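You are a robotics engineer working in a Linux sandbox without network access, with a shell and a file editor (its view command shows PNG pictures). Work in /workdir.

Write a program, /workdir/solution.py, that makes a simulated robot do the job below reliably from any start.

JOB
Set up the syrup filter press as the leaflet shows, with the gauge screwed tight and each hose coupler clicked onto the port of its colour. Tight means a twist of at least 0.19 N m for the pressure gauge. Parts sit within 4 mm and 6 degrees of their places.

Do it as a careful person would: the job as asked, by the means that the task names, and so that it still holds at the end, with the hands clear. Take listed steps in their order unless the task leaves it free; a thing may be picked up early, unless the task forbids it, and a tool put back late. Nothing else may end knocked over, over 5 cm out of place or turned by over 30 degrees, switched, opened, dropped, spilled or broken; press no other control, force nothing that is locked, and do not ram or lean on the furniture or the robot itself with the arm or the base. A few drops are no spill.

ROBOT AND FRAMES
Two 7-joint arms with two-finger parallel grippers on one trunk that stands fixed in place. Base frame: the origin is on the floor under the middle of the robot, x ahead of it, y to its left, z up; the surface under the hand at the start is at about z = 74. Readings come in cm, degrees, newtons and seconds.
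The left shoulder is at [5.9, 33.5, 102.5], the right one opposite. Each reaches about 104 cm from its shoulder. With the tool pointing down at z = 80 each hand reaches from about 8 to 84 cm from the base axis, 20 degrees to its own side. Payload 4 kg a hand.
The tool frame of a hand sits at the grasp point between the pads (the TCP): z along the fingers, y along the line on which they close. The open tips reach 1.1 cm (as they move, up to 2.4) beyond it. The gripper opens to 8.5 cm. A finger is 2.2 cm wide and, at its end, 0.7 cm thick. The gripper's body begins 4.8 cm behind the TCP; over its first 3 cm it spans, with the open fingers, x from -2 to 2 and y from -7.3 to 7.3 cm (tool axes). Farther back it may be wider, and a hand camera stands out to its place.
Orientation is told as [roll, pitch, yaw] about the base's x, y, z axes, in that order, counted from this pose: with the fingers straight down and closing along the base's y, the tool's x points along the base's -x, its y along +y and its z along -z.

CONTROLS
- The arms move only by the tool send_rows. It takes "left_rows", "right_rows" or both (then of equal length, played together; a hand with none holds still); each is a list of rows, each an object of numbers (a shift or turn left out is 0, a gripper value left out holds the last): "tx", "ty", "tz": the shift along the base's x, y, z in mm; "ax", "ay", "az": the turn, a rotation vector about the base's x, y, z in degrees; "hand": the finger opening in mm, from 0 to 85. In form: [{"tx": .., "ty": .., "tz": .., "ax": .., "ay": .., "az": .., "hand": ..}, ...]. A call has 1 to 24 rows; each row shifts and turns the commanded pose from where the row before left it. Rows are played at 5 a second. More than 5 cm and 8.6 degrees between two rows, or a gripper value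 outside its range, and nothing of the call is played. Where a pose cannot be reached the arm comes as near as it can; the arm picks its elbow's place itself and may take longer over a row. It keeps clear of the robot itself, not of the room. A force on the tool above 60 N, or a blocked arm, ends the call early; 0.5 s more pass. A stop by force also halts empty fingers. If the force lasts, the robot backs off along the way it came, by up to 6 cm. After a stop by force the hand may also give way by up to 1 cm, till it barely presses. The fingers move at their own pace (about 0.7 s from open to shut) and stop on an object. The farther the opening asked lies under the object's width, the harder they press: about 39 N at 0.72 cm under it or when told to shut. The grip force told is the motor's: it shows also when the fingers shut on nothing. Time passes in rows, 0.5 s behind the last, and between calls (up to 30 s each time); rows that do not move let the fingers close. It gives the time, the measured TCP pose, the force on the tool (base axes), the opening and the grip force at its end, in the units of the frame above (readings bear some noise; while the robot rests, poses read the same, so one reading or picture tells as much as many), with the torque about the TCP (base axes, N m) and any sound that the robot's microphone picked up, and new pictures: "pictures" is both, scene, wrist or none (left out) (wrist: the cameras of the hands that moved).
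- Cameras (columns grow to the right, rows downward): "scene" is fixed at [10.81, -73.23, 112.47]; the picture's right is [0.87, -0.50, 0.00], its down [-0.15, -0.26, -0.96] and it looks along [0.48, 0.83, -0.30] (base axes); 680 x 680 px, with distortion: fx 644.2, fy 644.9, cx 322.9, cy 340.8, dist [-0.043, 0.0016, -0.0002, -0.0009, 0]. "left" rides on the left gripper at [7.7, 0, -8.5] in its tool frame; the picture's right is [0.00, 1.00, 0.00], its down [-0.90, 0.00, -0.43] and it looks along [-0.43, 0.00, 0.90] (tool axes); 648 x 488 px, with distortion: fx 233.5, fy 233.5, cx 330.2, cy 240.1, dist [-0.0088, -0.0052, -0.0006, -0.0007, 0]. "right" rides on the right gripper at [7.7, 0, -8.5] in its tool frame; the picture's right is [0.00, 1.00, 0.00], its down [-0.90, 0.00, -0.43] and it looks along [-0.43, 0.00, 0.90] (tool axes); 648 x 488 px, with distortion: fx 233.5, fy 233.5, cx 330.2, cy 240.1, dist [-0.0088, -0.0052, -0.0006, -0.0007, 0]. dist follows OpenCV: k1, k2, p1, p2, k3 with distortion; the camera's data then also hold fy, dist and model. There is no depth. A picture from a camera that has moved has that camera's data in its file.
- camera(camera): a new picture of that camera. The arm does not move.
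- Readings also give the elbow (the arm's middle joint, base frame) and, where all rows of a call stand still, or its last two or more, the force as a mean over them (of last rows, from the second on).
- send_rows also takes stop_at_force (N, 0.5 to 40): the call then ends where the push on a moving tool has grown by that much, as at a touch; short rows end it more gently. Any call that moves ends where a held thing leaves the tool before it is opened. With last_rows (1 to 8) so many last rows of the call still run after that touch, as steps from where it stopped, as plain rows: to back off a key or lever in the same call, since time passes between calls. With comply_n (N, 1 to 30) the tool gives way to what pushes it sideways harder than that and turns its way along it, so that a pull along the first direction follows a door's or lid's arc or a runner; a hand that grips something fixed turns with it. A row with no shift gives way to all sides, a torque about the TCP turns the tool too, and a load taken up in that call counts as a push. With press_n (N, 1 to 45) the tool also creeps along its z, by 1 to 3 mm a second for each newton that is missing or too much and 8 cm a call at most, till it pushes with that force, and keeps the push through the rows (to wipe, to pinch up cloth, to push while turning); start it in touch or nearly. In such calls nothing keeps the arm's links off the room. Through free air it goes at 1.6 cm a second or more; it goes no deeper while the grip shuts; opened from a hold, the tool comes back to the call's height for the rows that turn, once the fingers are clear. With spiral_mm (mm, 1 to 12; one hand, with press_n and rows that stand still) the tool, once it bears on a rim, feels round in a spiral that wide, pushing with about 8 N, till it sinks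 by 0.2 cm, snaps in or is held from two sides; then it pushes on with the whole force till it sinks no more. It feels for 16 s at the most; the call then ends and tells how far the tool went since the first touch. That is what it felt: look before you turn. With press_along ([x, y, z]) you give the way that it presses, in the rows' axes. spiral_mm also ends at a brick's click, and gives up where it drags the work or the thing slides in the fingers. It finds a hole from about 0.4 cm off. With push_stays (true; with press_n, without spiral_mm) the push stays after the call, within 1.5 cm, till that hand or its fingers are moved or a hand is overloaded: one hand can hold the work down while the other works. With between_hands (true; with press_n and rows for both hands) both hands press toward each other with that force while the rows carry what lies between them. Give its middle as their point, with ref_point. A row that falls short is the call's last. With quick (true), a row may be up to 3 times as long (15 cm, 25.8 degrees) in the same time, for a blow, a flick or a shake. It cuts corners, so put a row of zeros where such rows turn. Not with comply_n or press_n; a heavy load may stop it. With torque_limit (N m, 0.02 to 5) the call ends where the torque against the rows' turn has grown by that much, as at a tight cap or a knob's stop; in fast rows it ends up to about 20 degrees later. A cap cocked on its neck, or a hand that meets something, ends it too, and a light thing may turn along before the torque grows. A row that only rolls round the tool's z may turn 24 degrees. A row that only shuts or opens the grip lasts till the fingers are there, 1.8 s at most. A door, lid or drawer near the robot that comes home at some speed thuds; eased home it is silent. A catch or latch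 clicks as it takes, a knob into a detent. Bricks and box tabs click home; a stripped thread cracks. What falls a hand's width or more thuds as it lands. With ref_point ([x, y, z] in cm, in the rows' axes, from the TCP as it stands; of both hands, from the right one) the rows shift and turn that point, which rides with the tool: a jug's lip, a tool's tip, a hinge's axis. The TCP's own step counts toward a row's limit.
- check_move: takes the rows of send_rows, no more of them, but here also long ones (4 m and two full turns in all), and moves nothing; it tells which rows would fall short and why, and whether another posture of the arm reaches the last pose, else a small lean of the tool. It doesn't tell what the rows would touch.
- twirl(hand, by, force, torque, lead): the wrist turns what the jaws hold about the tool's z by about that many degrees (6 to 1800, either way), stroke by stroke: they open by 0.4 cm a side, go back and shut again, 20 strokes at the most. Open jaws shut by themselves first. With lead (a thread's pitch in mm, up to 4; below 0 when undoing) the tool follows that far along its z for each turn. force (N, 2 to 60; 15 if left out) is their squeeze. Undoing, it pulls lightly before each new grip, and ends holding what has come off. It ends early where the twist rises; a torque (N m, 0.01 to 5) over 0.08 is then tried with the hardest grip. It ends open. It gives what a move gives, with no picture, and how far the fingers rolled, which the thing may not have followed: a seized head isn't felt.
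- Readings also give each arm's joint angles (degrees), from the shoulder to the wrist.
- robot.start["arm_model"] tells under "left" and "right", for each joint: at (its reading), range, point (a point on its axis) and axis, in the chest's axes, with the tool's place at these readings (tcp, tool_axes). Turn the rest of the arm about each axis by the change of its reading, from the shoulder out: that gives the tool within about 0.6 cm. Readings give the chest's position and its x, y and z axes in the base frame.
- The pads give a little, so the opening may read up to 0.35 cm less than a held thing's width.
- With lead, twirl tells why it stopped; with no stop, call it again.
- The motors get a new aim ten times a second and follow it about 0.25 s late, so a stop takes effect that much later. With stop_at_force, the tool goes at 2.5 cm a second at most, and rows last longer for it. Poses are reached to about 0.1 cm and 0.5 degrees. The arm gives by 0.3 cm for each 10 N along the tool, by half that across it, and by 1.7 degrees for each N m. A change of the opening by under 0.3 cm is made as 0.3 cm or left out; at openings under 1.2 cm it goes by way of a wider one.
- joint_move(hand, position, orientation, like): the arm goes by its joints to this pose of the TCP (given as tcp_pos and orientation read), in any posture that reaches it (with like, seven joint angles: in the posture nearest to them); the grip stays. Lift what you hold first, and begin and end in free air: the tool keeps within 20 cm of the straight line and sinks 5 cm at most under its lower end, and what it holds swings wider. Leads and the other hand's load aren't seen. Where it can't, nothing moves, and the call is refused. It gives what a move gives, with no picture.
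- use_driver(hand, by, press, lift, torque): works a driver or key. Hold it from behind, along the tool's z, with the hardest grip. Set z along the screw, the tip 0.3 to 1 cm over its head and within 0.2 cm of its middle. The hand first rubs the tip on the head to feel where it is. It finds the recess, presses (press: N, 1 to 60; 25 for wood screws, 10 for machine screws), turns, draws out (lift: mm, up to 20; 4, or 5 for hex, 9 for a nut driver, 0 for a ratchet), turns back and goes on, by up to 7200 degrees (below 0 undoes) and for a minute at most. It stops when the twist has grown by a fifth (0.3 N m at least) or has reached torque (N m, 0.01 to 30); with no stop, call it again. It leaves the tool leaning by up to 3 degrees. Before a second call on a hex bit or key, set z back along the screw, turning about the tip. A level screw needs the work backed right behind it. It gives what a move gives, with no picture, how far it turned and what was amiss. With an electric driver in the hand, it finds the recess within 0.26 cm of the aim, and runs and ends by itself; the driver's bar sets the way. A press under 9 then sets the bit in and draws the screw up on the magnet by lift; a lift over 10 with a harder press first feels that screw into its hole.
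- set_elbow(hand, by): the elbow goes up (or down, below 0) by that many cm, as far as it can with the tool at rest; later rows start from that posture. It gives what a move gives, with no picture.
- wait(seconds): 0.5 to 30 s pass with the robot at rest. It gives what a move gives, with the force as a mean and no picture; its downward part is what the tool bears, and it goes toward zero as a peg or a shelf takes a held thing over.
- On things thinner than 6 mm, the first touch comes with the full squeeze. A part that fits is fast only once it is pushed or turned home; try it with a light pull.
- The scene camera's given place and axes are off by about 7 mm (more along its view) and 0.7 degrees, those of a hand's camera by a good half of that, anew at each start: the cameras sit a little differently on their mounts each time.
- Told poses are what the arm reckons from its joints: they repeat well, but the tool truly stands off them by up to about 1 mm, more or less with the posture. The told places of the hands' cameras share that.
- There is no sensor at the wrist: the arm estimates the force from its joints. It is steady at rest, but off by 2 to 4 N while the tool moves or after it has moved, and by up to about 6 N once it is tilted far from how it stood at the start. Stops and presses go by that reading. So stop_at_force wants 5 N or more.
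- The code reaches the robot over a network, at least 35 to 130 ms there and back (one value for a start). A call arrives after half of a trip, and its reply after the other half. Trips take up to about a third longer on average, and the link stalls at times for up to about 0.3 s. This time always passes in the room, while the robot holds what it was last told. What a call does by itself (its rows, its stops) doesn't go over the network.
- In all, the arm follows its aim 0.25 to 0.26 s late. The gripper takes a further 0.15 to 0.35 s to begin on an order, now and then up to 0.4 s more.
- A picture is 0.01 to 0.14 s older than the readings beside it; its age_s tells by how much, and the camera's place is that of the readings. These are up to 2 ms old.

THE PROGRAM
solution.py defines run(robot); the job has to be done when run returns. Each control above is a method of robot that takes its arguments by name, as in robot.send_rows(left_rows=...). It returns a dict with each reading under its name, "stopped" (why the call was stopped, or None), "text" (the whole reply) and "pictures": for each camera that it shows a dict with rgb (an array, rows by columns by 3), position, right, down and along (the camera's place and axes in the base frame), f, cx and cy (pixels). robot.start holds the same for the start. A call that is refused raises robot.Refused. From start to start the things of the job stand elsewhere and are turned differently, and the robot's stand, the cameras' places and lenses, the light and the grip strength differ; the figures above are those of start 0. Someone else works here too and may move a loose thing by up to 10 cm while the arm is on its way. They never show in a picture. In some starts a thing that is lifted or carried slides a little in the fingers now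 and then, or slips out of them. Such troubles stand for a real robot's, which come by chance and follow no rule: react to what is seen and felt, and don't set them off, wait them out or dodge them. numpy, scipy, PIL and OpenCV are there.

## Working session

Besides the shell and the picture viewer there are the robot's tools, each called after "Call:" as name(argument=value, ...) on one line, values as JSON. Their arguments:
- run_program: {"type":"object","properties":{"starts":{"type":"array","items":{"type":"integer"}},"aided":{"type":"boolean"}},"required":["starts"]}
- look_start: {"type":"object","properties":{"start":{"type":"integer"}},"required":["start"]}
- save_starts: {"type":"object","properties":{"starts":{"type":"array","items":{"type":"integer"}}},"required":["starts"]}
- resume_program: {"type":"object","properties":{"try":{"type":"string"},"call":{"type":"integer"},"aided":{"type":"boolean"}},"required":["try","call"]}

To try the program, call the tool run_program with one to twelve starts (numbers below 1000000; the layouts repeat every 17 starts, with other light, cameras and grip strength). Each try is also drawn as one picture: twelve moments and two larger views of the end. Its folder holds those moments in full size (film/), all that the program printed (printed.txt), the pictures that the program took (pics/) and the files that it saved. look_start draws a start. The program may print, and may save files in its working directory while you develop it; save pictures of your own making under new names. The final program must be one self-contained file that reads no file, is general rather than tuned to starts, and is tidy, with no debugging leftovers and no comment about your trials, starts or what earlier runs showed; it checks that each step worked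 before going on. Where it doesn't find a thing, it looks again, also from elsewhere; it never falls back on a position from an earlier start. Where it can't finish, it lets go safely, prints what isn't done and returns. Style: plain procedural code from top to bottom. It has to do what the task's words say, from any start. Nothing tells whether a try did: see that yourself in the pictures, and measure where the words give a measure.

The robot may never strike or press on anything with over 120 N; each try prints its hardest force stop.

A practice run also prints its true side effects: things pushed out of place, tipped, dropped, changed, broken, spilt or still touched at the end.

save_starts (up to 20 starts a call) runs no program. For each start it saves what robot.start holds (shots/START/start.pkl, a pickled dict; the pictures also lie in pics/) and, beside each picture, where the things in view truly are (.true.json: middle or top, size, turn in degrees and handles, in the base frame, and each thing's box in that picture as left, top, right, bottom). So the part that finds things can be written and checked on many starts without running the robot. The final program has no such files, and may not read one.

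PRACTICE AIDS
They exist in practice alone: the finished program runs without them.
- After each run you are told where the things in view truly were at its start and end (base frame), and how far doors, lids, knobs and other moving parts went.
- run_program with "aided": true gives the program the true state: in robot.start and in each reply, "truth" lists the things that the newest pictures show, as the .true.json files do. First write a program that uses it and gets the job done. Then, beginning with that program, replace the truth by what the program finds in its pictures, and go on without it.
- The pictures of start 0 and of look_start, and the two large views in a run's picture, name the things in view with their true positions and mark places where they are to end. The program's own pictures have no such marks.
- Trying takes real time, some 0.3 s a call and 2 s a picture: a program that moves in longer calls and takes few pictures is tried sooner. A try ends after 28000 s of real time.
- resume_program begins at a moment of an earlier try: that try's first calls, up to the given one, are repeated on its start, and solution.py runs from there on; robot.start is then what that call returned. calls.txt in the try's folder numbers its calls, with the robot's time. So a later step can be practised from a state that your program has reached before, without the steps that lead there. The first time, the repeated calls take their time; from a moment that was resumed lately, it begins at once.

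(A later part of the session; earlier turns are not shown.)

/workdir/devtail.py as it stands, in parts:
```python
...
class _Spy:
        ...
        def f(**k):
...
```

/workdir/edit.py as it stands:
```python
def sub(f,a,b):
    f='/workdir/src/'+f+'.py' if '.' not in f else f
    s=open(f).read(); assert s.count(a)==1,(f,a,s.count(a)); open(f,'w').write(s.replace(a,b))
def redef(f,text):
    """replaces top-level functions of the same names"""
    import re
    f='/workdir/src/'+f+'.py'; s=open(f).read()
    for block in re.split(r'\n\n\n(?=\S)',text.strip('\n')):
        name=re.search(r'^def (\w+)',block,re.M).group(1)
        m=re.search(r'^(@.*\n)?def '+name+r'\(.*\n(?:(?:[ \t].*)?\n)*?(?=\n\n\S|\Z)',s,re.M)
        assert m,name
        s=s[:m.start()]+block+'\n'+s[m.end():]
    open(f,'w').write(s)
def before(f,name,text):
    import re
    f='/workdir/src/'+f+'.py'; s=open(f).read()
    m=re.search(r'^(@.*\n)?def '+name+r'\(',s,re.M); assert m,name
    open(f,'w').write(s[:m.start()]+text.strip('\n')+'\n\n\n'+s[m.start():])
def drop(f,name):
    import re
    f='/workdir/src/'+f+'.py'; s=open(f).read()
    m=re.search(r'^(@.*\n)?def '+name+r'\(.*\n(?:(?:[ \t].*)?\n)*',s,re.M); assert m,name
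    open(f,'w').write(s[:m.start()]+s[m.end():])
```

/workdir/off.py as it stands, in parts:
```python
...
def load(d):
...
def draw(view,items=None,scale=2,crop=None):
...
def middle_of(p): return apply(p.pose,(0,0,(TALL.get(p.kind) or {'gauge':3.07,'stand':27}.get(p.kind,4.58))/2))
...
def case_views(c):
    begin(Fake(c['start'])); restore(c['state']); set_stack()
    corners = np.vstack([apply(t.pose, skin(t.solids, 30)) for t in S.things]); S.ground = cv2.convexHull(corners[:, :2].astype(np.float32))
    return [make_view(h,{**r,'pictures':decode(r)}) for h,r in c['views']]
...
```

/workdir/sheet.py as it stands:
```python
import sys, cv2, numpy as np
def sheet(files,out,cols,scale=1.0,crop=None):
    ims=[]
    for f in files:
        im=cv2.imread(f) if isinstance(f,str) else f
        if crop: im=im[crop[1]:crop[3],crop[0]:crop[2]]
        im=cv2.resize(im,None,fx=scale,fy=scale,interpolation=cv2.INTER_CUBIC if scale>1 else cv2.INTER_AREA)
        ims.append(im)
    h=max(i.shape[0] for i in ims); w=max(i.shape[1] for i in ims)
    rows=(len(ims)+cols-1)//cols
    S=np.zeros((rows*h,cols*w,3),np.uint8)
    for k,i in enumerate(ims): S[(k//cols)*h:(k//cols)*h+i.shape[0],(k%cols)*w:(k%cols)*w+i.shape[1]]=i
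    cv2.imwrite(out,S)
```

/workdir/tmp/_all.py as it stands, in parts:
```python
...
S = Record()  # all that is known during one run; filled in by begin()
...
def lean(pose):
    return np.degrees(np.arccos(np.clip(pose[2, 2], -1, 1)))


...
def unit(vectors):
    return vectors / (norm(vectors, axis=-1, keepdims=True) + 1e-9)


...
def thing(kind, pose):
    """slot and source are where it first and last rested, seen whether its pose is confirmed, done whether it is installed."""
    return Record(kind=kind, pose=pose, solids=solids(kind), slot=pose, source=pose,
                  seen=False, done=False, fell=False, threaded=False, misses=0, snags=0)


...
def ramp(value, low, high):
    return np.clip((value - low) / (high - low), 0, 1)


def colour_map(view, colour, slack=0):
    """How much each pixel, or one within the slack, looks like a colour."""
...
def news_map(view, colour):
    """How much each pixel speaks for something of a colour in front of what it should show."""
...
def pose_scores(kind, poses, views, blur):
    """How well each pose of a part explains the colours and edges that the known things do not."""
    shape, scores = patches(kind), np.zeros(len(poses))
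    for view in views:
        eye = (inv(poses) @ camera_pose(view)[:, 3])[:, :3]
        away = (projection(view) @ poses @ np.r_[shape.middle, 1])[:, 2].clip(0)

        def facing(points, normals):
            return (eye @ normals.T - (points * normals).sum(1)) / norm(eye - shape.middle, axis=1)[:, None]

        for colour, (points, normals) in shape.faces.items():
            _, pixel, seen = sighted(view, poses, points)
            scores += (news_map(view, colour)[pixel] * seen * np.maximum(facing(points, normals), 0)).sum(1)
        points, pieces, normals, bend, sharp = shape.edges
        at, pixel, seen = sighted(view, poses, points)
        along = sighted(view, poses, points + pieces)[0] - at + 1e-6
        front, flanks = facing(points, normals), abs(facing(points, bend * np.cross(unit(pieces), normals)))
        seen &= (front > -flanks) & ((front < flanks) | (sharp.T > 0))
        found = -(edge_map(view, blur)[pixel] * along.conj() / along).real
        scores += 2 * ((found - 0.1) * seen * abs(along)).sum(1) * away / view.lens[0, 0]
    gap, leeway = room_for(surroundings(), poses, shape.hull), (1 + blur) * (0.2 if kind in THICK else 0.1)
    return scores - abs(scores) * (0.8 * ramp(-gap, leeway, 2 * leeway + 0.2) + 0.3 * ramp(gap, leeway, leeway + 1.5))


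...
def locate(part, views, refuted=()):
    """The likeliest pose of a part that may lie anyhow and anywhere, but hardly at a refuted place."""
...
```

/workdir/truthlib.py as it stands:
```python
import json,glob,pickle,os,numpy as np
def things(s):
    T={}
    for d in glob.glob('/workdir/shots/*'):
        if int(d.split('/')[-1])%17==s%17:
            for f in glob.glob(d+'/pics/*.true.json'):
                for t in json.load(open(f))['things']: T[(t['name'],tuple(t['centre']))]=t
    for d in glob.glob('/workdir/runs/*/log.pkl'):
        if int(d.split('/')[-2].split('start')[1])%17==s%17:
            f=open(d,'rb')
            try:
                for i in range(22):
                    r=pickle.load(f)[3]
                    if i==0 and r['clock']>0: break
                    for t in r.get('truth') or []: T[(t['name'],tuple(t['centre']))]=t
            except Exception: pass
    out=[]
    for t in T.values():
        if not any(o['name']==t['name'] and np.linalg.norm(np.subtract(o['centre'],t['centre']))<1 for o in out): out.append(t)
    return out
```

View /workdir/tmp/s.png

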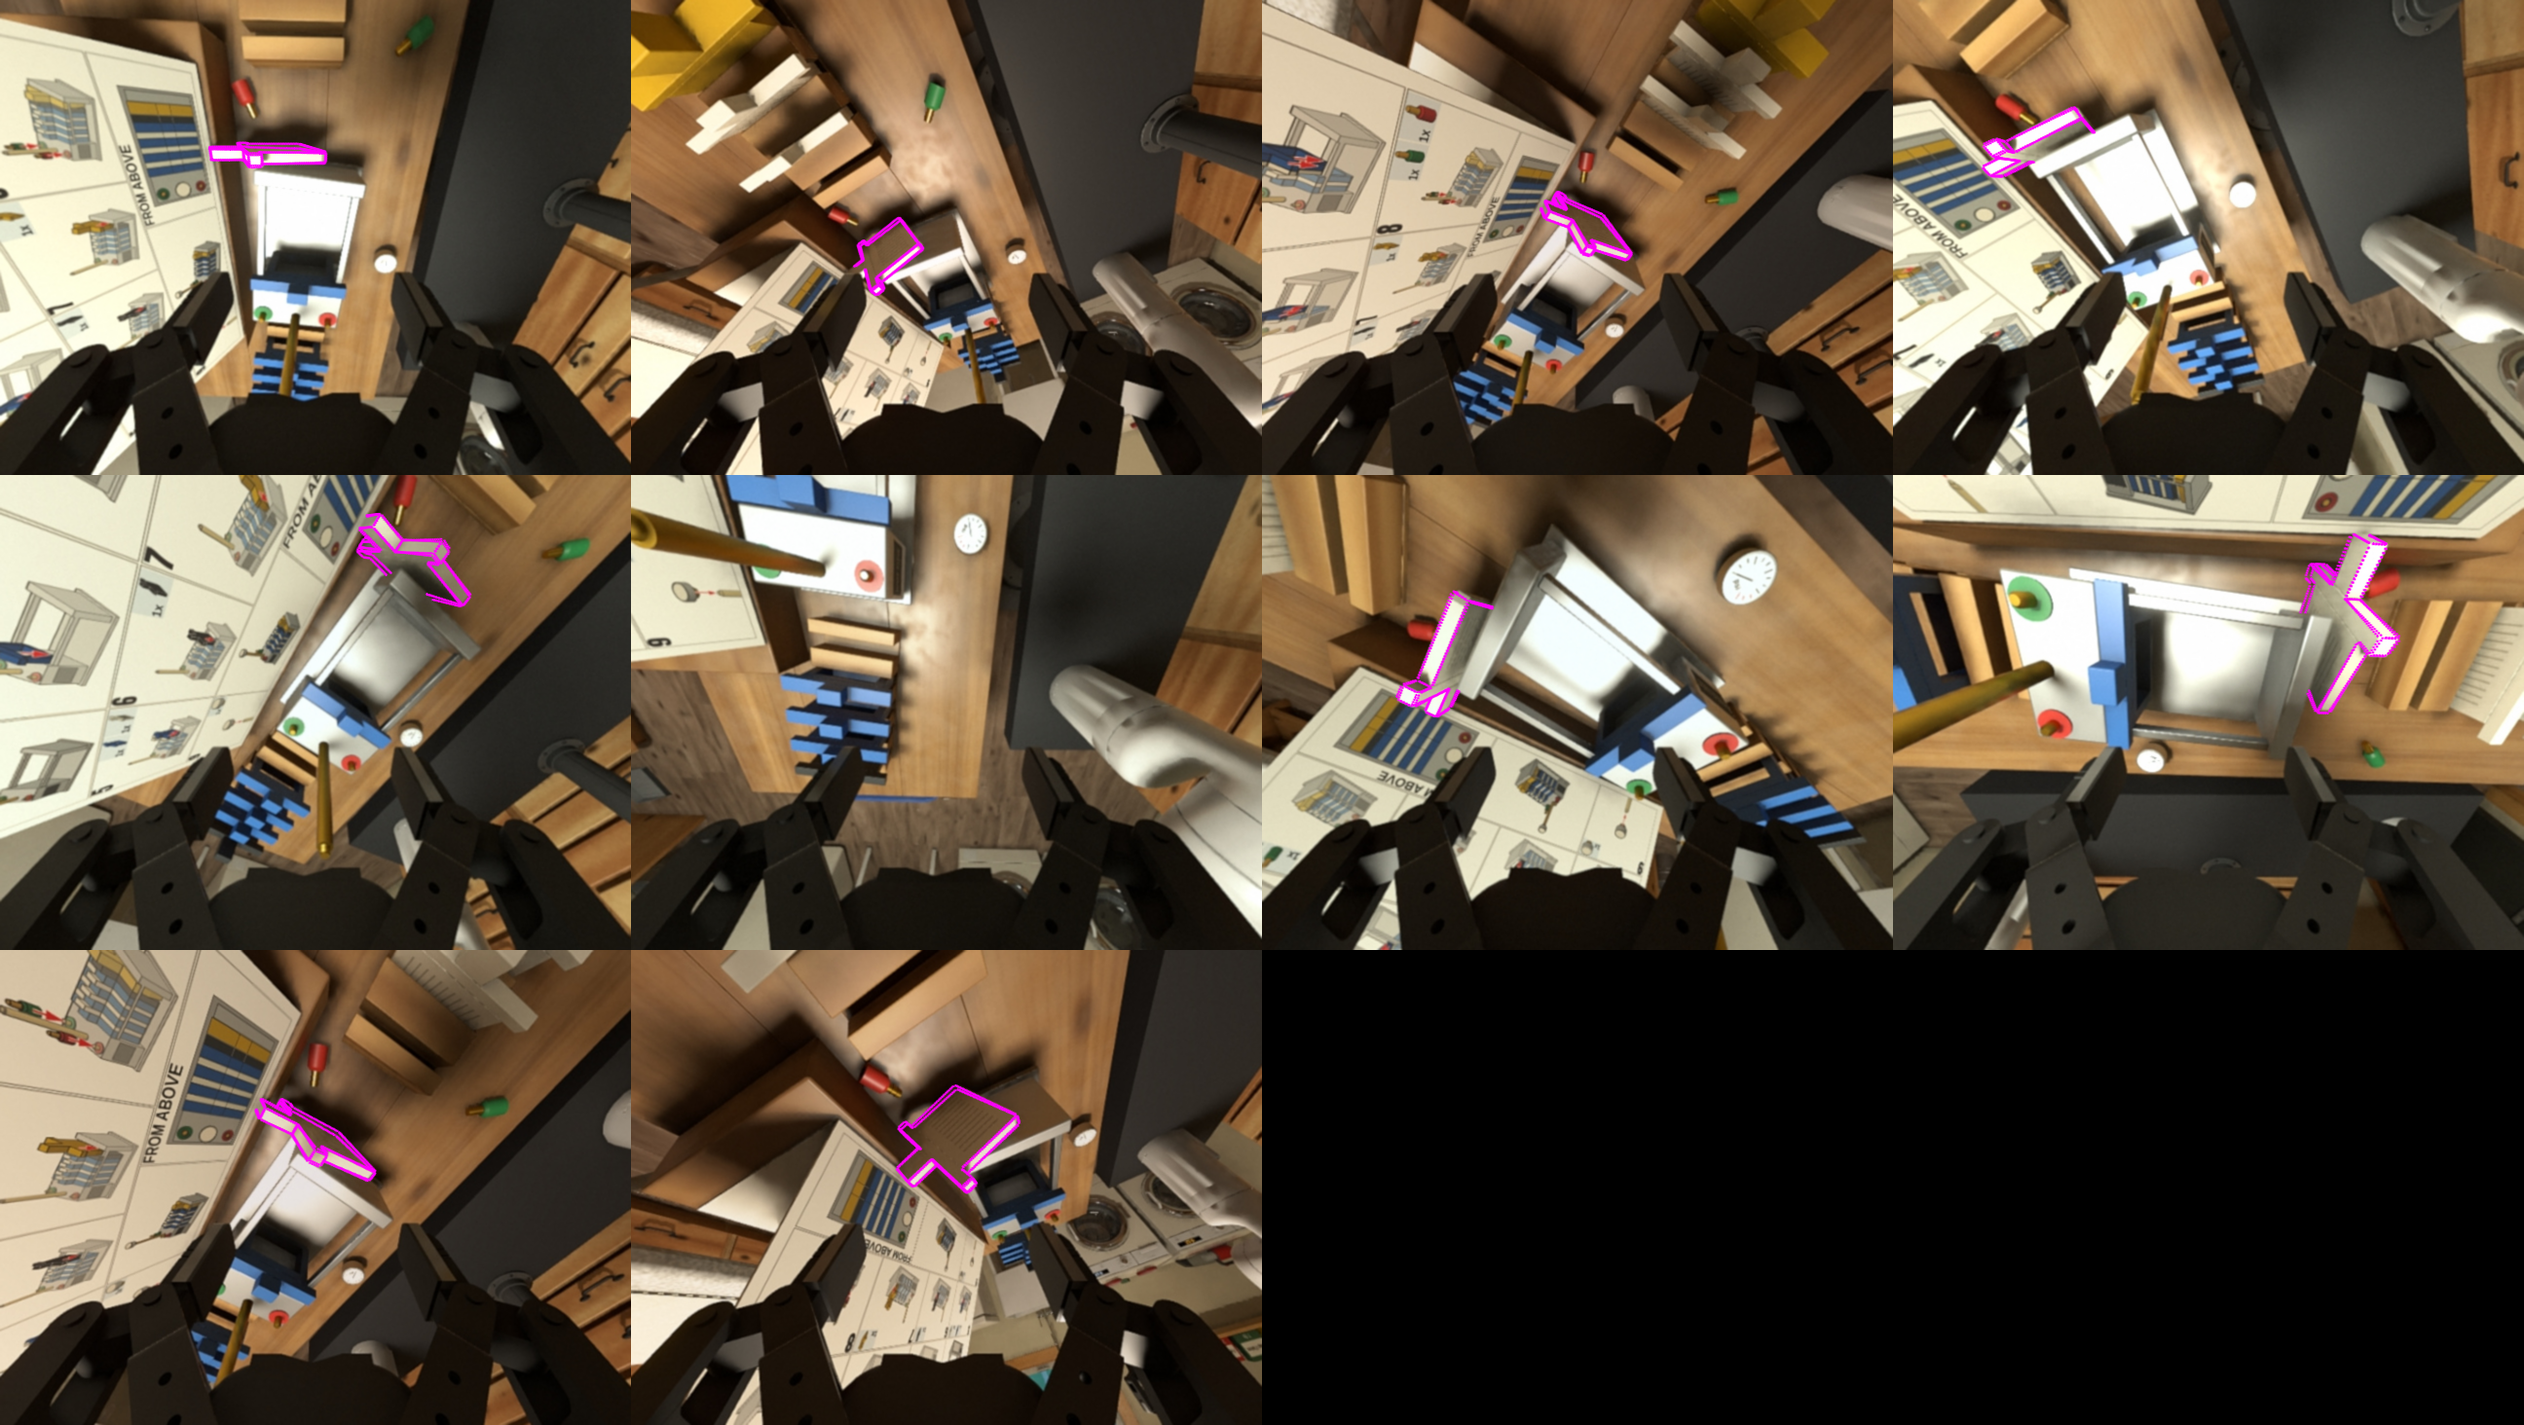

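```bash
cd /workdir && sed -n 1,260p src/b_vision.py; cat t_locate2.py mkdrops2.py
```

```text
# ---------------------------------------------------------------- seeing

def make_view(hand, reply):
    picture = reply["pictures"][hand]
    lens = np.array([[picture["f"], 0, picture["cx"]],
                     [0, picture.get("fy", picture["f"]), picture["cy"]], [0, 0, 1]], float)
    rgb = np.asarray(picture["rgb"], np.float32)
    grid = cv2.initUndistortRectifyMap(lens, np.array(picture.get("dist", np.zeros(5)), float),
                                       None, lens, rgb.shape[1::-1], cv2.CV_32FC1)
    rgb = cv2.remap(rgb, *grid, cv2.INTER_CUBIC, borderMode=cv2.BORDER_REPLICATE)
    pose = frame(picture["position"])
    axes = np.column_stack([picture[axis] for axis in ("right", "down", "along")])
    pose[:3, :3] = Rotation.from_matrix(axes).as_matrix()
    opening = reply[hand + "_grip_width"]
    gripper = np.vstack([finger_solids(opening), link_solids(opening), palm_solids()[:2]])
    gripper[:, 3:6] += 0.15
    return Record(hand=hand, told=pose, lens=lens, maps={},
                  rgb=np.clip(cv2.GaussianBlur(rgb, (0, 0), 0.6), 0, 255),
                  gripper=Record(pose=tool_pose(hand, reply), solids=gripper))


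def camera_pose(view):
    return view.told @ S.mount[view.hand]


def projection(view):
    return view.lens @ inv(camera_pose(view))[:3]


def ramp(value, low, high):
    return np.clip((value - low) / (high - low), 0, 1)


def colour_map(view, colour, slack=0):
    """How much each pixel, or one within the slack, looks like a colour."""
    if (colour, slack) not in view.maps:
        hue, vivid, light = cv2.split(cv2.cvtColor(view.rgb / 255, cv2.COLOR_RGB2HSV))
        tint = vivid * light / (light + 0.35)
        if colour == "white":
            match = ramp(vivid, 0.36, 0.22) * ramp(light, 0.35, 0.55)
        elif colour == "dark":
            match = ramp(tint, 0.26, 0.18) * ramp(light, 0.85, 0.6) * (1 - colour_map(view, "blue"))
        elif colour == "steel":
            match = ramp(tint, 0.25, 0.13)
        else:
            middle, width, least = {"red": (0, 15, 0.3), "green": (125, 50, 0.14), "blue": (215, 25, 0.2),
                                    "yellow": (50, 12, 0.5), "brass": (48, 13, 0.45)}[colour]
            match = (ramp(abs(wrap(hue - middle)), width + 3, width - 3)
                     * ramp(vivid, least * 0.7, least * 1.2) * ramp(light, 0.06, 0.14))
        view.maps[colour, slack] = cv2.dilate(match, np.ones((2 * slack + 1,) * 2, np.uint8))
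    return view.maps[colour, slack]


def edge_map(view, blur):
    """The edge direction at each pixel, as a complex number of twice its angle."""
    if blur not in view.maps:
        across, down = (cv2.Sobel(view.rgb, -1, *order, scale=1 / 8) for order in ((1, 0), (0, 1)))
        xx, yy, xy = (cv2.GaussianBlur(term.sum(2), (0, 0), 0.6)
                      for term in (across * across, down * down, across * down))
        power = xx + yy
        power = np.maximum(power, 0.5 * cv2.dilate(power, np.ones((3, 3), np.uint8))) + 60
        real, imaginary = (cv2.GaussianBlur(term / power, (0, 0), blur) for term in (xx - yy, 2 * xy))
        view.maps[blur] = real + 1j * imaginary
    return view.maps[blur]


@lru_cache(None)
def box_edges(kind, step):
    """Points and directions along the edges of a shape's boxes."""
    whole, axes, edges = gather([thing(kind, np.eye(4))]), np.eye(3), [np.zeros((0, 6))]
    for middle, half, (is_round, drawn) in (np.split(row, [3, 6]) for row in solids(kind)):
        for axis, one, two in product(range(3), (-1, 1), (-1, 1)) if drawn and not is_round else ():
            first, second = one * axes[axis - 1], two * axes[axis - 2]
            along = np.linspace(-1, 1, int(2 * half[axis] / step) + 3)[1:-1, None]
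            line = middle + half * (first + second + along * axes[axis])
            filled = [distance(whole, line + 0.03 * nudge) < 0
                      for nudge in (first - second, second - first, first + second)]
            line = line[~(filled[0] | filled[1]) | filled[2]]
            edges.append(np.c_[line, np.tile(axes[axis], (len(line), 1))])
    return np.vstack(edges)


def drum_edges(solid, eye, step):
    """Points and directions along the rims of a drum, and along its flanks as an eye sees them."""
    middle, half, edges = solid[:3], solid[3:6], []
    angles = np.linspace(0, 2 * np.pi, max(12, int(8 * half[0] / step)), endpoint=False)
    out, eye = np.c_[np.cos(angles), np.sin(angles), 0 * angles], eye - middle
    for end in (-1, 1):
        shown = (solid[7] == SHARP) | ((out @ eye > half[0]) != (end * eye[2] > half[2]))
        edges.append(np.c_[middle + half * (out + end * UP), -out[:, 1], out[:, 0], 0 * angles][shown])
    along = np.linspace(-1, 1, int(3 * half[2] / step) + 3)[1:-1, None]
    for side in (-1, 1) if norm(eye[:2]) > half[0] and half[2] > 0.25 else ():
        angle = np.radians(heading(eye)) + side * np.arccos(half[0] / norm(eye[:2]))
        flank = middle + half * ([np.cos(angle), np.sin(angle), 0] + along * UP)
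        edges.append(np.c_[flank, np.tile(UP, (len(flank), 1))])
    return np.vstack(edges)


def outline(item, eye, step):
    """Edge points and directions of a thing, in the base frame."""
    eye = apply(inv(item.pose), eye)
    edges = np.vstack([box_edges(item.kind, step), *[drum_edges(row, eye, step) for row in item.solids if row[6] * row[7]]])
    return apply(item.pose, edges[:, :3]), edges[:, 3:] @ item.pose[:3, :3].T


def pixels(matrix, points):
    rays = points @ matrix[:, :3].T + matrix[:, 3]
    return rays[:, :2] / np.maximum(rays[:, 2:], 0.01)


def in_sight(view, points, world):
    at = pixels(projection(view), points)
    seen = ((at > 6) & (at < np.array(view.rgb.shape[1::-1]) - 7)).all(1)
    seen[seen] = ~hidden(world, camera_pose(view)[:3, 3], points[seen])
    return seen


def seen_edges(view, item, world, step):
    """The visible edge points of a thing, their pixels and their normals in the picture."""
    points, directions = outline(item, camera_pose(view)[:3, 3], step)
    seen = in_sight(view, points, world)
    points, matrix = points[seen], projection(view)
    at = pixels(matrix, points)
    along = unit(pixels(matrix, points + 0.01 * directions[seen]) - at)
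    return points, at, along[:, ::-1] * [-1, 1]


def sample_step(item):
    return 0.25 if item.kind in (*FITTINGS, "pad rim") else 0.4 if item.kind in THICK else 0.7


def look_up(image, matrix, points, shifts):
    """Values of an image under points, for each shift of them."""
    rays = (points @ matrix[:, :3].T + matrix[:, 3]).T.astype(np.float32)
    rays = rays[:, None, :] + (matrix[:, :3] @ shifts.T).astype(np.float32)[:, :, None]
    column, row = (rays[:2] / np.maximum(rays[2], 0.1) + 0.5).astype(np.int32)
    return image[row.clip(0, image.shape[0] - 1), column.clip(0, image.shape[1] - 1)]


def agreement(found, normals):
    return (found @ (normals[:, 0] - 1j * normals[:, 1]) ** 2).real


NO_SHIFT = np.zeros((1, 3))


def edge_votes(item, views, shifts=NO_SHIFT, blur=0.5):
    """How many points of a thing's outline lie on like edges, for each shift, and how many are in sight."""
    votes, count = np.zeros(len(shifts)), 0
    for view in views:
        world = gather(others(item) + [item, view.gripper])
        points, _, normals = seen_edges(view, item, world, sample_step(item) * (2 if blur > 1 else 1))
        votes += agreement(look_up(edge_map(view, blur), projection(view), points, shifts), normals)
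        count += len(points)
    return votes, count


def evidence(item, views, shifts=NO_SHIFT, blur=0.5):
    """Compares poses of one thing: each edge found counts for a pose, each one missing against it."""
    votes, count = edge_votes(item, views, shifts, blur)
    return votes - 0.1 * count


def edge_share(item, views, shifts=NO_SHIFT, blur=0.5):
    votes, count = edge_votes(item, views, shifts, blur)
    return np.maximum(votes, 0) / (count + 8)


def colour_share(item, views, shifts=NO_SHIFT, blur=0.5):
    share = np.ones(len(shifts))
    worlds = [gather(others(item) + [item, view.gripper]) for view in views]
    for colour, spots in marks(item.kind).items():
        spots, total, count = apply(item.pose, spots), 0.25, 0.5
        for view, world in zip(views, worlds):
            seen = spots[in_sight(view, spots, world)]
            total += look_up(colour_map(view, colour, int(blur)), projection(view), seen, shifts).sum(1)
            count += len(seen)
        share *= ramp(total / count, 0, 0.7) ** (1 / len(marks(item.kind)))
    return share


def spill(item, views, shifts=NO_SHIFT):
    """The share of a coupler's near surroundings that show its colour; none where its pose is right."""
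    if item.kind not in COUPLERS:
        return np.zeros(len(shifts))
    halo = apply(item.pose, skin([drum(0, 0, 1.45, (-0.3, 2.7)), drum(0, 0, 0.8, (2.7, 3.1))], 0.6))
    total, count = 0, 1
    for view in views:
        eye = camera_pose(view)[:3, 3]
        body = gather([Record(pose=item.pose, solids=item.solids[:2] + [0, 0, 0, 0.15, 0.15, 0.15, 0, 0])])
        beside = halo[~hidden(body, eye, 2 * halo - eye)]
        total += look_up(colour_map(view, COLOUR[item.kind]), projection(view), beside, shifts).sum(1)
        count += len(beside)
    return total / count


def brass_share(item, views):
    """The share of a coupler's barb that shows brass; it tells the two ends apart."""
    if item.kind not in COUPLERS:
        return 1.0
    barb = apply(item.pose, [point for z in (3.4, 3.9, 4.4) for point in ring(0, 0, z, 0.35)])
    return np.mean([look_up(colour_map(view, "brass"), projection(view), barb, NO_SHIFT) for view in views])


def likeness(item, views, shifts=NO_SHIFT, blur=0.5):
    """How strongly the edges and colours in the views speak for a thing's pose, for each shift."""
    return (np.maximum(evidence(item, views, shifts, blur), 0) * colour_share(item, views, shifts, blur)
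            * (1 - spill(item, views, shifts)) ** 4)


def likeness_if_free(item, views, shifts=NO_SHIFT, blur=0.5):
    """The likeness, or none where the thing would lie inside of another one."""
    core = apply(item.pose, item.solids[:, :3]) + shifts[:, None]
    room = distance(gather(others(item)), core.reshape(-1, 3), 2.0).reshape(len(shifts), -1)
    return likeness(item, views, shifts, blur) * (room > 0.4 * item.solids[:, 3:6].min(1)).all(1)


def best_pose(item, views, poses, shifts, blur, measure=likeness):
    """Puts a thing at the best of some poses and shifts."""
    best = (-np.inf, item.pose)
    for item.pose in poses:
        score = measure(item, views, shifts, blur)
        if score.max() > best[0]:
            best = (score.max(), shifted(item.pose, shifts[score.argmax()]))
    item.pose = best[1]


def level_shifts(reach, step):
    return np.array(list(product(span(reach, step), span(reach, step), [0.0])))


def find_edges(view, at, normals, reach):
    """How far along each normal the picture has an edge, and how clear it is."""
    if reach > 4:
        jumps = level_shifts(reach, 1)[:, :2]
        edges = edge_map(view, 1.0)
        column, row = (at + jumps[:, None]).round().astype(int).transpose(2, 0, 1)
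        found = edges[row.clip(0, edges.shape[0] - 1), column.clip(0, edges.shape[1] - 1)]
        jump = jumps[agreement(found, normals).argmax()]
        offset, weight = find_edges(view, at + jump, normals, 3)
        return offset + normals @ jump, weight
    steps = span(reach + 1, 0.5)
    profile = 0
    for aside in (-1, 0, 1):
        line = (at + aside * normals[:, ::-1] * [-1, 1])[:, None] + steps[:, None] * normals[:, None]
        profile = profile + cv2.remap(view.rgb, line.astype(np.float32), None, cv2.INTER_CUBIC,
                                      borderMode=cv2.BORDER_REPLICATE) / 3
    slope = norm(profile[:, 2:] - profile[:, :-2], axis=2)
    before, middle, after = slope[:, :-2], slope[:, 1:-1], slope[:, 2:]
    merit = (middle > before) * (middle >= after) * np.sqrt(middle) * np.exp(-(steps[2:-2] / reach) ** 2)
    best = np.arange(len(at)), merit.argmax(1)
    a, b, c = before[best], middle[best], after[best]
    offset = steps[2:-2][best[1]] + np.clip(0.25 * (a - c) / (a - 2 * b + c - 1e-6), -0.5, 0.5)
    return offset, ramp(b, 5, 30) * (merit[best] > 0)


def pad_rims(view):
    """The light rims of the open hand's pads; they show how its camera sits."""
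from off import *
C=pickle.load(open('tmp/drops2.pkl','rb')); N=int(sys.argv[1]); pick=[int(a) for a in sys.argv[2:]]
for i in pick:
    c=C[i]; V=case_views(c)[:N]; S.ground=c['ground']; t0=time.process_time()
    p=thing(c['kind'],c['pose']); p.source=c['source']; f=locate(p,V); T=c['true']
    print(i,c['kind'],'err',norm(middle_of(f)-T['centre']).round(2),middle_of(f).round(),'tilt',lean(f.pose).round(),T['tilt'],'score',round(f.score,2),'t',round(time.process_time()-t0),flush=True)
"""collects the views after each drop or slip of some runs, up to the next grasp"""
from off import *
from off import _NAMES
import re
out=[]
for d in dirs(sys.argv[1:]):
    txt=open(d+'/printed.txt').read().split('\n'); n=0; cases=[]; kind=None
    for l in txt:
        m=re.match(r'\s+#(\d+)',l)
        if m: n=int(m[1])
        m=re.match(r'PLAN (.*) [lr]\d',l)
        if m:
            kind=m[1]
            if cases and 'b' not in cases[-1]: cases[-1]['b']=n
        if l.startswith('AGAIN') and cases and 'b' not in cases[-1]: cases[-1]['b']=n
        if l.startswith('DROPPED') or 'left the tool' in l: cases.append(dict(run=d.split('/')[-1],kind=kind,a=n,views=[],truth=[],natural='left' in l))
    if not cases: continue
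    hist={}
    for n,name,k,r,st in entries(d):
        if n==0: start={**r,'pictures':{}}
        if 'left_tcp_pos' in r: last={**r,'pictures':{}}
        hist[n]=(name,k,st,last)
        for c in cases:
            if c['a']<n<=c.get('b',1e9) and name=='camera' and k['camera']!='scene' and len(c['views'])<12:
                if not c['views']: c['state']=st; c['start']=start
                c['views'].append((k['camera'],{**last,'pictures':r['pictures']})); c['truth']+=r.get('truth',[])
    first=[h[2] for h in hist.values() if len(h[2]['things'])>12][0]
    for c in cases:
        if not c['views'] or not c['truth']: continue
        begin(Fake(c['start'])); restore(first); c['ground']=S.ground=cv2.convexHull(np.vstack([apply(t.pose, skin(t.solids, 30)) for t in S.things])[:,:2].astype(np.float32))
        restore(c['state']); known=[middle_of(t) for t in S.things if _NAMES.get(t.kind)==_NAMES[c['kind']]]
        def mine(st): return max([p for k,p in st['things'] if k==c['kind']],key=lambda p:min([norm(middle_of(thing(c['kind'],p))-k) for k in known]+[99]))
        shut=max((n for n,h in hist.items() if n<c['a']-1 and h[0]=='send_rows' and any(h[1].get(x+'_rows',[{}])[0].get('hand')==0 for x in HANDS)),default=0)
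        if not shut: continue
        c['source']=mine(hist[shut][2]); hand='left' if 'left_rows' in hist[shut][1] else 'right'
        c['pose']=tool_pose(hand,hist[c['a']][3])@inv(tool_pose(hand,hist[shut][3]))@c['source']
        ts=[t for t in c['truth'] if t['name']==_NAMES[c['kind']] and all(norm(k-t['centre'])>1.5 for k in known)]
        c['true']=ts[-1] if ts else None; del c['truth']; m=middle_of(thing(c['kind'],c['pose']))
        print(len(out),c['run'],'N' if c['natural'] else '-',c['kind'],'from',m.round(),'dx',round(m[0]-S.stand.pose[0,3]),'in',-off_table(m[None]).round()[0],c['true'] and ((c['true']['centre']-m).round(),c['true']['tilt']))
        out.append(c)
pickle.dump(out,open('tmp/drops2.pkl','wb'))
```

```bash
cd /workdir && grep -l DROPPED runs/*/printed.txt | cut -d/ -f2 | cut -c1-3 | uniq -c; ./py - <<'E'
from off import *
C=pickle.load(open('tmp/drops2.pkl','rb'))
print([(i,c['run'][:3],c['kind'][:3],len(c['views']),bool(c['true'])) for i,c in enumerate(C)])
E
```

```text
     10 017
     12 020
     12 027
[(0, '018', 'red', 2, True), (1, '018', 'waf', 8, True), (2, '018', 'waf', 5, True), (3, '018', 'gre', 2, True), (4, '018', 'fra', 5, True), (5, '018', 'waf', 5, True), (6, '018', 'end', 5, True), (7, '019', 'fra', 5, True), (8, '019', 'fra', 5, True), (9, '019', 'fra', 5, True), (10, '019', 'fra', 5, True), (11, '024', 'gre', 2, True), (12, '024', 'waf', 5, True), (13, '024', 'fra', 5, True), (14, '026', 'fra', 5, True), (15, '026', 'fra', 5, True), (16, '026', 'gre', 2, True), (17, '026', 'fra', 12, True), (18, '026', 'waf', 7, True), (19, '026', 'end', 5, True), (20, '026', 'red', 2, True), (21, '026', 'waf', 5, True), (22, '027', 'fra', 5, True), (23, '027', 'end', 12, True), (24, '027', 'fra', 5, True), (25, '027', 'waf', 5, True), (26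, '027', 'fra', 5, True), (27, '027', 'fra', 5, True), (28, '027', 'waf', 12, True), (29, '027', 'end', 7, True), (30, '027', 'red', 2, True), (31, '027', 'gre', 2, True), (32, '027', 'waf', 5, True), (33, '027', 'waf', 12, True), (34, '027', 'red', 2, True), (35, '027', 'gre', 2, True), (36, '027', 'gau', 12, True), (37, '027', 'red', 2, True), (38, '027', 'fra', 5, True), (39, '027', 'waf', 5, True), (40, '027', 'fra', 8, True), (41, '027', 'gau', 12, True), (42, '027', 'red', 2, True), (43, '027', 'gau', 5, True), (44, '027', 'fra', 5, True), (45, '027', 'waf', 5, True)]
```

```bash
cd /workdir && cp tmp/drops2.pkl tmp/drops2_old.pkl && ./py - <<'E'
s=open('mkdrops2.py').read()
s=s.replace("        if not c['views'] or not c['truth']: continue","        c['truth']+=BY_HAND.get(c['run'],[])\n        if not c['views'] or not c['truth']: continue")
s=s.replace("out=[]\n","out=[]\nBY_HAND={'028_start96':[dict(name='waffle plate',centre=[45.2,-9.0,81.2],tilt=68)],'028_start102':[dict(name='hose coupler',centre=[57.2,-11.3,75.1],tilt=90)]}\n",1)
open('mkdrops2.py','w').write(s)
E
./py mkdrops2.py '017*' '018*' '020*' '024*' '026*' '027*' '028_start96' | grep -E 'waffle|end plate|wedge' | cut -c1-130
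```

```text
3 017_start18 - waffle from [50. -5. 96.] dx 2 in 14.0 (array([-17.,   1., -22.]), 90)
7 017_start19 - wedge from [ 43. -34.  97.] dx -8 in 7.0 (array([  2.,  -1., -15.]), 0)
10 017_start20 - end plate from [ 66.  43. 108.] dx 18 in 2.0 (array([-14.,   1., -33.]), 90)
11 017_start20 - wedge from [ 48. -11.  95.] dx -1 in 13.0 (array([  3.,  -1., -15.]), 74)
13 017_start23 - end plate from [ 41.  25. 109.] dx -6 in 4.0 (array([ -21.,    6., -108.]), 90)
14 017_start23 - wedge from [ 52. -23.  92.] dx 5 in 11.0 (array([-0., -1., -6.]), 0)
17 017_start24 - end plate from [66. 45. 91.] dx -4 in 3.0 (array([ -1.,   0., -10.]), 0)
18 017_start24 - wedge from [ 64. -32. 103.] dx -5 in 7.0 (array([ -1.,  -1., -17.]), 12)
23 017_start25 - waffle from [ 48. -25.  91.] dx 4 in 8.0 (array([  3.,   0., -10.]), 0)
26 017_start26 - waffle from [ 46. -22.  91.] dx 6 in 8.0 (array([ 3.,  0., -9.]), 0)
27 017_start27 N waffle from [ 86.  50. 104.] dx 44 in -19.0 (array([-39., -75., -23.]), 0)
29 017_start28 N end plate from [ 95. -31. 140.] dx 54 in -25.0 (array([-49.,  76., -59.]), 0)
30 017_start28 - wedge from [ 40. -21.  92.] dx 0 in 15.0 (array([  1.,   8., -13.]), 123)
33 017_start30 - end plate from [57. 46. 96.] dx 9 in 3.0 (array([  0.,  -0., -15.]), 0)
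34 017_start30 - waffle from [ 41. -10.  99.] dx -8 in 9.0 (array([  1.,  -8., -16.]), 51)
36 018_start32 N waffle from [ 38. -17. 102.] dx -9 in 4.0 (array([-25.,  -2., -22.]), 148)
37 018_start37 N waffle from [ 83.  45. 112.] dx 35 in -10.0 (array([-28., -71., -31.]), 0)
40 018_start40 N waffle from [ 52. -26.  96.] dx 5 in 10.0 (array([ -0.,  -3., -15.]), 0)
41 018_start41 N end plate from [ 29. -12.  69.] dx -41 in -26.0 (array([37., 58., 13.]), 0)
43 020_start0 - waffle from [55.  6. 95.] dx 0 in 16.0 (array([ -0.,  -0., -12.]), 0)
47 020_start1 - waffle from [ 53. -15.  96.] dx 5 in 17.0 (array([ -0.,  -2., -11.]), 0)
51 020_start10 - end plate from [51. 22. 93.] dx 9 in 17.0 (array([  0.,  -2., -17.]), 83)
54 020_start12 - waffle from [ 66. -24.  87.] dx -2 in 7.0 (array([ 0.,  0., -6.]), 0)
58 020_start14 - waffle from [ 49. -29.  87.] dx -3 in 8.0 (array([-3.,  0., -6.]), 0)
60 020_start2 - waffle from [51.  1. 96.] dx 0 in 16.0 (array([-1., -2., -9.]), 41)
63 020_start2 - end plate from [45. -6. 96.] dx -6 in 11.0 (array([-22.,  -2., -23.]), 147)
64 020_start3 - waffle from [48.  2. 96.] dx 0 in 10.0 (array([ 1., -0., -9.]), 39)
66 020_start4 - waffle from [ 73. -21.  96.] dx 5 in 17.0 (array([  2.,  -0., -15.]), 0)
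67 020_start4 - waffle from [ 62. -13.  96.] dx -5 in 7.0 (array([  7.,  -2., -16.]), 77)
72 020_start5 - waffle from [ 46. -20.  96.] dx 1 in 18.0 (array([ -4.,  -0., -16.]), 16)
74 020_start6 - waffle from [54. -7. 95.] dx 7 in 18.0 (array([ -1.,  -2., -14.]), 2)
76 020_start6 - waffle from [47.  4. 96.] dx 0 in 11.0 (array([-1., -1., -8.]), 19)
77 020_start8 - waffle from [ 45. -16. 102.] dx 1 in 12.0 (array([  0.,   0., -21.]), 0)
79 020_start8 - waffle from [38. -9. 96.] dx -6 in 9.0 (array([ 11.,   5., -17.]), 79)
83 024_start55 N waffle from [ 75.  72. 104.] dx 7 in -21.0 (array([ -2., -93., -22.]), 0)
89 026_start75 N waffle from [69.  9. 96.] dx 0 in 16.0 (array([-1.,  0., -8.]), 17)
90 026_start76 N end plate from [47. 48. 88.] dx 3 in 7.0 (array([-0.,  4., -7.]), 0)
92 026_start84 N waffle from [ 55.  66. 112.] dx 6 in 13.0 (array([ -7., -46., -30.]), 0)
94 027_start79 - end plate from [30.  2. 97.] dx -11 in 6.0 (array([-31.,   4., -17.]), 77)
96 027_start85 - waffle from [ 56. -13.  98.] dx 1 in 14.0 (array([ -0.,   1., -15.]), 53)
99 027_start86 - waffle from [48.  3. 97.] dx 0 in 12.0 (array([  1.,  -3., -15.]), 0)
100 027_start87 - end plate from [ 62.  11. 102.] dx 10 in 22.0 (array([ -5.,  18., -24.]), 84)
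103 027_start88 - waffle from [ 55. -18.  93.] dx 7 in 20.0 (array([ -0.,   3., -18.]), 83)
104 027_start89 - waffle from [ 62.  -4. 101.] dx -6 in 6.0 (array([ -28.,  -17., -100.]), 90)
110 027_start92 - waffle from [ 72. -10.  94.] dx 2 in 17.0 (array([  2.,  -6., -19.]), 86)
116 027_start95 - waffle from [ 48. -26.  98.] dx 6 in 12.0 (array([-24.,  -1., -23.]), 90)
117 028_start96 N waffle from [38. -6. 96.] dx -2 in 14.0 (array([  7.,  -3., -15.]), 68)
```

```bash
cd /workdir && cat > t_loc3.py <<'E'
from off import *
from multiprocessing import Pool
C=pickle.load(open('tmp/drops2.pkl','rb')); N=int(sys.argv[1])
SETS=dict(w=[3,23,26,34,36,43,47,58,60,64,66,67,72,74,76,79,89,96,99,103,110,116,117],
 o=[i for i,c in enumerate(C) if c['kind'] in ('frame','end plate','wedge') and c['true'] and c['true']['centre'][2]>73 and c['true']['centre'][0]>17 and len(c['views'])>=3],
 g=[i for i,c in enumerate(C) if c['kind']=='gauge' and c['true'] and c['true']['centre'][2]>73 and c['true']['centre'][0]>17 and len(c['views'])>=3])
pick=[x for a in sys.argv[2:] for x in (SETS[a] if a in SETS else [int(a)])]
def one(i):
    c=C[i]; V=case_views(c)[:N]; S.ground=c['ground']; t0=time.process_time()
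    p=thing(c['kind'],c['pose']); p.source=c['source']; f=locate(p,V); T=c['true']
    ok=lambda f: norm(middle_of(f)-T['centre'])<0.7 and abs(lean(f.pose)-T['tilt'])<12
    m=lambda f: f.likeness*f.score**2
    good=[x for x in S.fits if ok(x)]; bad=[x for x in S.fits if norm(middle_of(x)-T['centre'])>3]
    g=max(good,key=m,default=None); b=max(bad,key=m,default=None)
    near=norm(middle_of(f)-T['centre'])<4
    return ok(f),near,f"{i}{c['kind'][0]}{'+' if ok(f) else '~' if near else '-'} "+'/'.join('%.2f,%d'%(x.score,x.likeness) if x else '-' for x in (g,b)),time.process_time()-t0
with Pool(2) as P: R=P.map(one,pick,1)
print('; '.join(r[2] for r in R)); print('ok',sum(r[0] for r in R),'near',sum(r[1] for r in R),'of',len(R),'t',round(np.mean([r[3] for r in R]),1))
E
time ./py t_loc3.py 3 w
```

```text
3w+ 0.75,839/0.08,483; 23w+ 0.71,340/0.39,82; 26w+ 0.74,265/0.46,59; 34w+ 0.81,408/0.76,6; 36w- -/0.30,23; 43w+ 0.67,232/0.15,9; 47w+ 0.68,295/0.17,129; 58w+ 0.55,192/0.59,59; 60w- -/0.21,82; 64w~ 0.30,72/0.26,104; 66w+ 0.72,307/0.00,-199; 67w- -/0.25,95; 72w- -/0.30,170; 74w- -/0.00,33; 76w~ -/0.31,140; 79w+ 0.63,315/0.32,27; 89w- -/0.50,74; 96w+ 0.66,631/0.00,-31; 99w+ 0.62,137/0.21,17; 103w+ 0.67,629/0.00,-4; 110w+ 0.75,855/0.00,-67; 116w+ 0.77,578/0.07,9; 117w- -/0.38,105
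ok 14 near 16 of 23 t 9.4
real	1m51.112s
user	3m35.147s
sys	0m3.736s
```

```bash
cd /workdir && cp -r src tmp/src_028 && ./py - <<'E'
from edit import *
sub('b_wsearch',"""            scores += (news_map(view, colour)[pixel] * seen * np.maximum(facing(points, normals), 0)).sum(1)
""","""            news = news_map(view, colour)[pixel]
            if colour == "white":
                news = np.maximum(news, -0.2 - 2 * ramp(poses[:, 2, :3] @ unit(normals).T, 0.3, 1))
            scores += (news * seen * np.maximum(facing(points, normals), 0)).sum(1)
""")
E
./py t_loc3.py 3 w
./py - <<'E'
from off import *
C=pickle.load(open('tmp/drops2.pkl','rb')); ims=[]
for i in (60,67,72,74,76,89):
    c=C[i]; V=case_views(c)[:3]
    for v in V:
        a=draw(v,[],scale=1,crop=(c['true']['centre'],110)); rgb=v.rgb; v.rgb=np.dstack([colour_map(v,'white')*255]*3); b=draw(v,[],scale=1,crop=(c['true']['centre'],110)); ims+=[a,b]
sheet(ims,'tmp/s.png',6)
E
```

```text
3w+ 0.76,870/0.42,109; 23w+ 0.71,375/0.39,129; 26w+ 0.74,328/0.49,42; 34w+ 0.81,372/0.39,61; 36w- -/0.18,28; 43w+ 0.68,236/0.33,56; 47w+ 0.68,344/0.21,101; 58w+ 0.65,340/0.37,84; 60w- -/0.25,93; 64w- -/0.30,140; 66w+ 0.71,368/0.21,62; 67w+ 0.67,335/0.00,-48; 72w- -/0.47,87; 74w+ 0.72,339/0.00,14; 76w+ 0.63,273/0.32,120; 79w+ 0.62,364/0.21,75; 89w- -/0.67,69; 96w+ 0.66,634/0.33,3; 99w+ 0.62,251/0.29,64; 103w+ 0.67,620/0.00,-16; 110w+ 0.75,859/0.20,41; 116w+ 0.77,619/0.07,4; 117w- -/0.33,92
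ok 17 near 17 of 23 t 10.4
```

View /workdir/tmp/s.png

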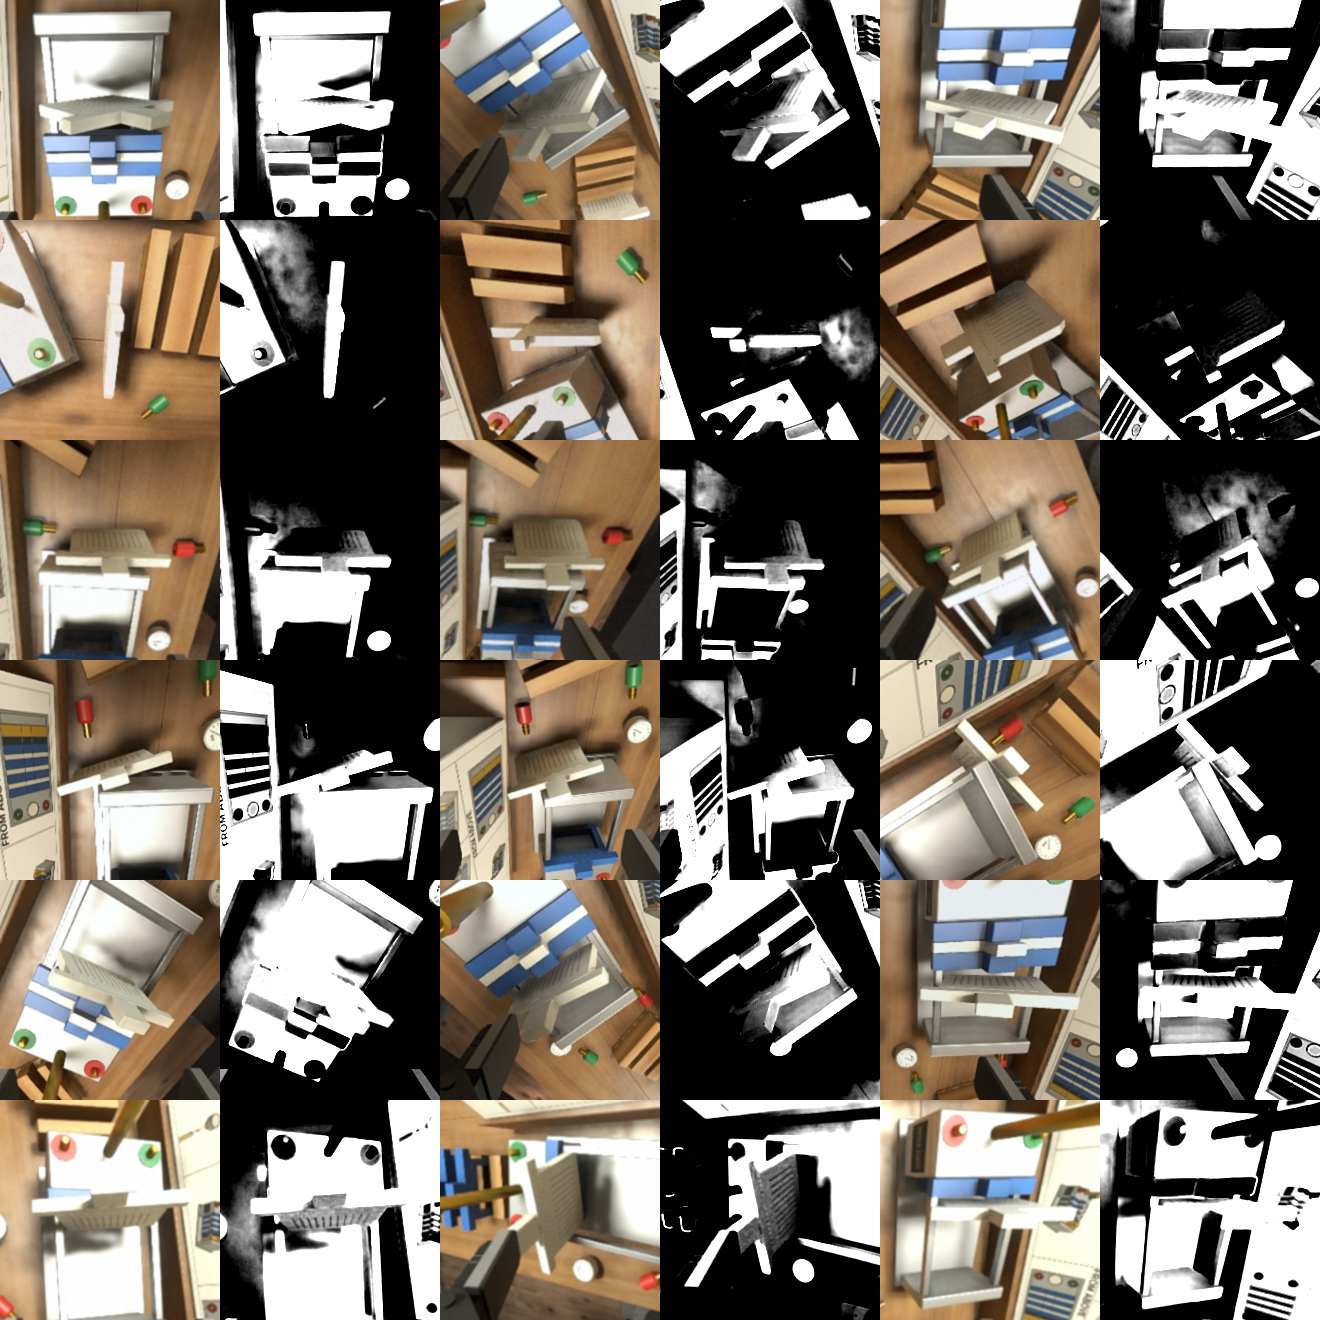

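```bash
cd /workdir && ./py - <<'E'
from off import *
C=pickle.load(open('tmp/drops2.pkl','rb')); ims=[]
def cream(v):
    r,g,b=cv2.split(np.log(cv2.GaussianBlur(v.rgb,(0,0),1.0)+4))
    warm=r-b; green=g-b-0.6*warm
    wood=(warm>0.4)&(warm<1.2)&(r>4)
    print(np.median(green[wood]).round(3),np.median(warm[wood]).round(2),end='; ')
    return 0.5+(green-np.median(green[wood]))/0.16
for i in (60,67,72,117,76,89):
    c=C[i]; V=case_views(c)[:3]
    for v in V:
        a=draw(v,[],scale=1,crop=(c['true']['centre'],110)); rgb=v.rgb; v.rgb=np.dstack([cream(v).clip(0,1)*255]*3); b=draw(v,[],scale=1,crop=(c['true']['centre'],110)); ims+=[a,b]
sheet(ims,'tmp/s.png',6)
E
```

```text
-0.014 0.65; -0.008 0.66; -0.01 0.59; -0.019 0.67; -0.028 0.62; -0.023 0.61; -0.009 0.76; -0.01 0.69; -0.011 0.72; 0.015 0.73; -0.02 0.71; -0.016 0.83; -0.019 0.73; -0.013 0.7; -0.016 0.63; -0.011 0.59; 0.005 0.68; -0.027 0.59; 
```

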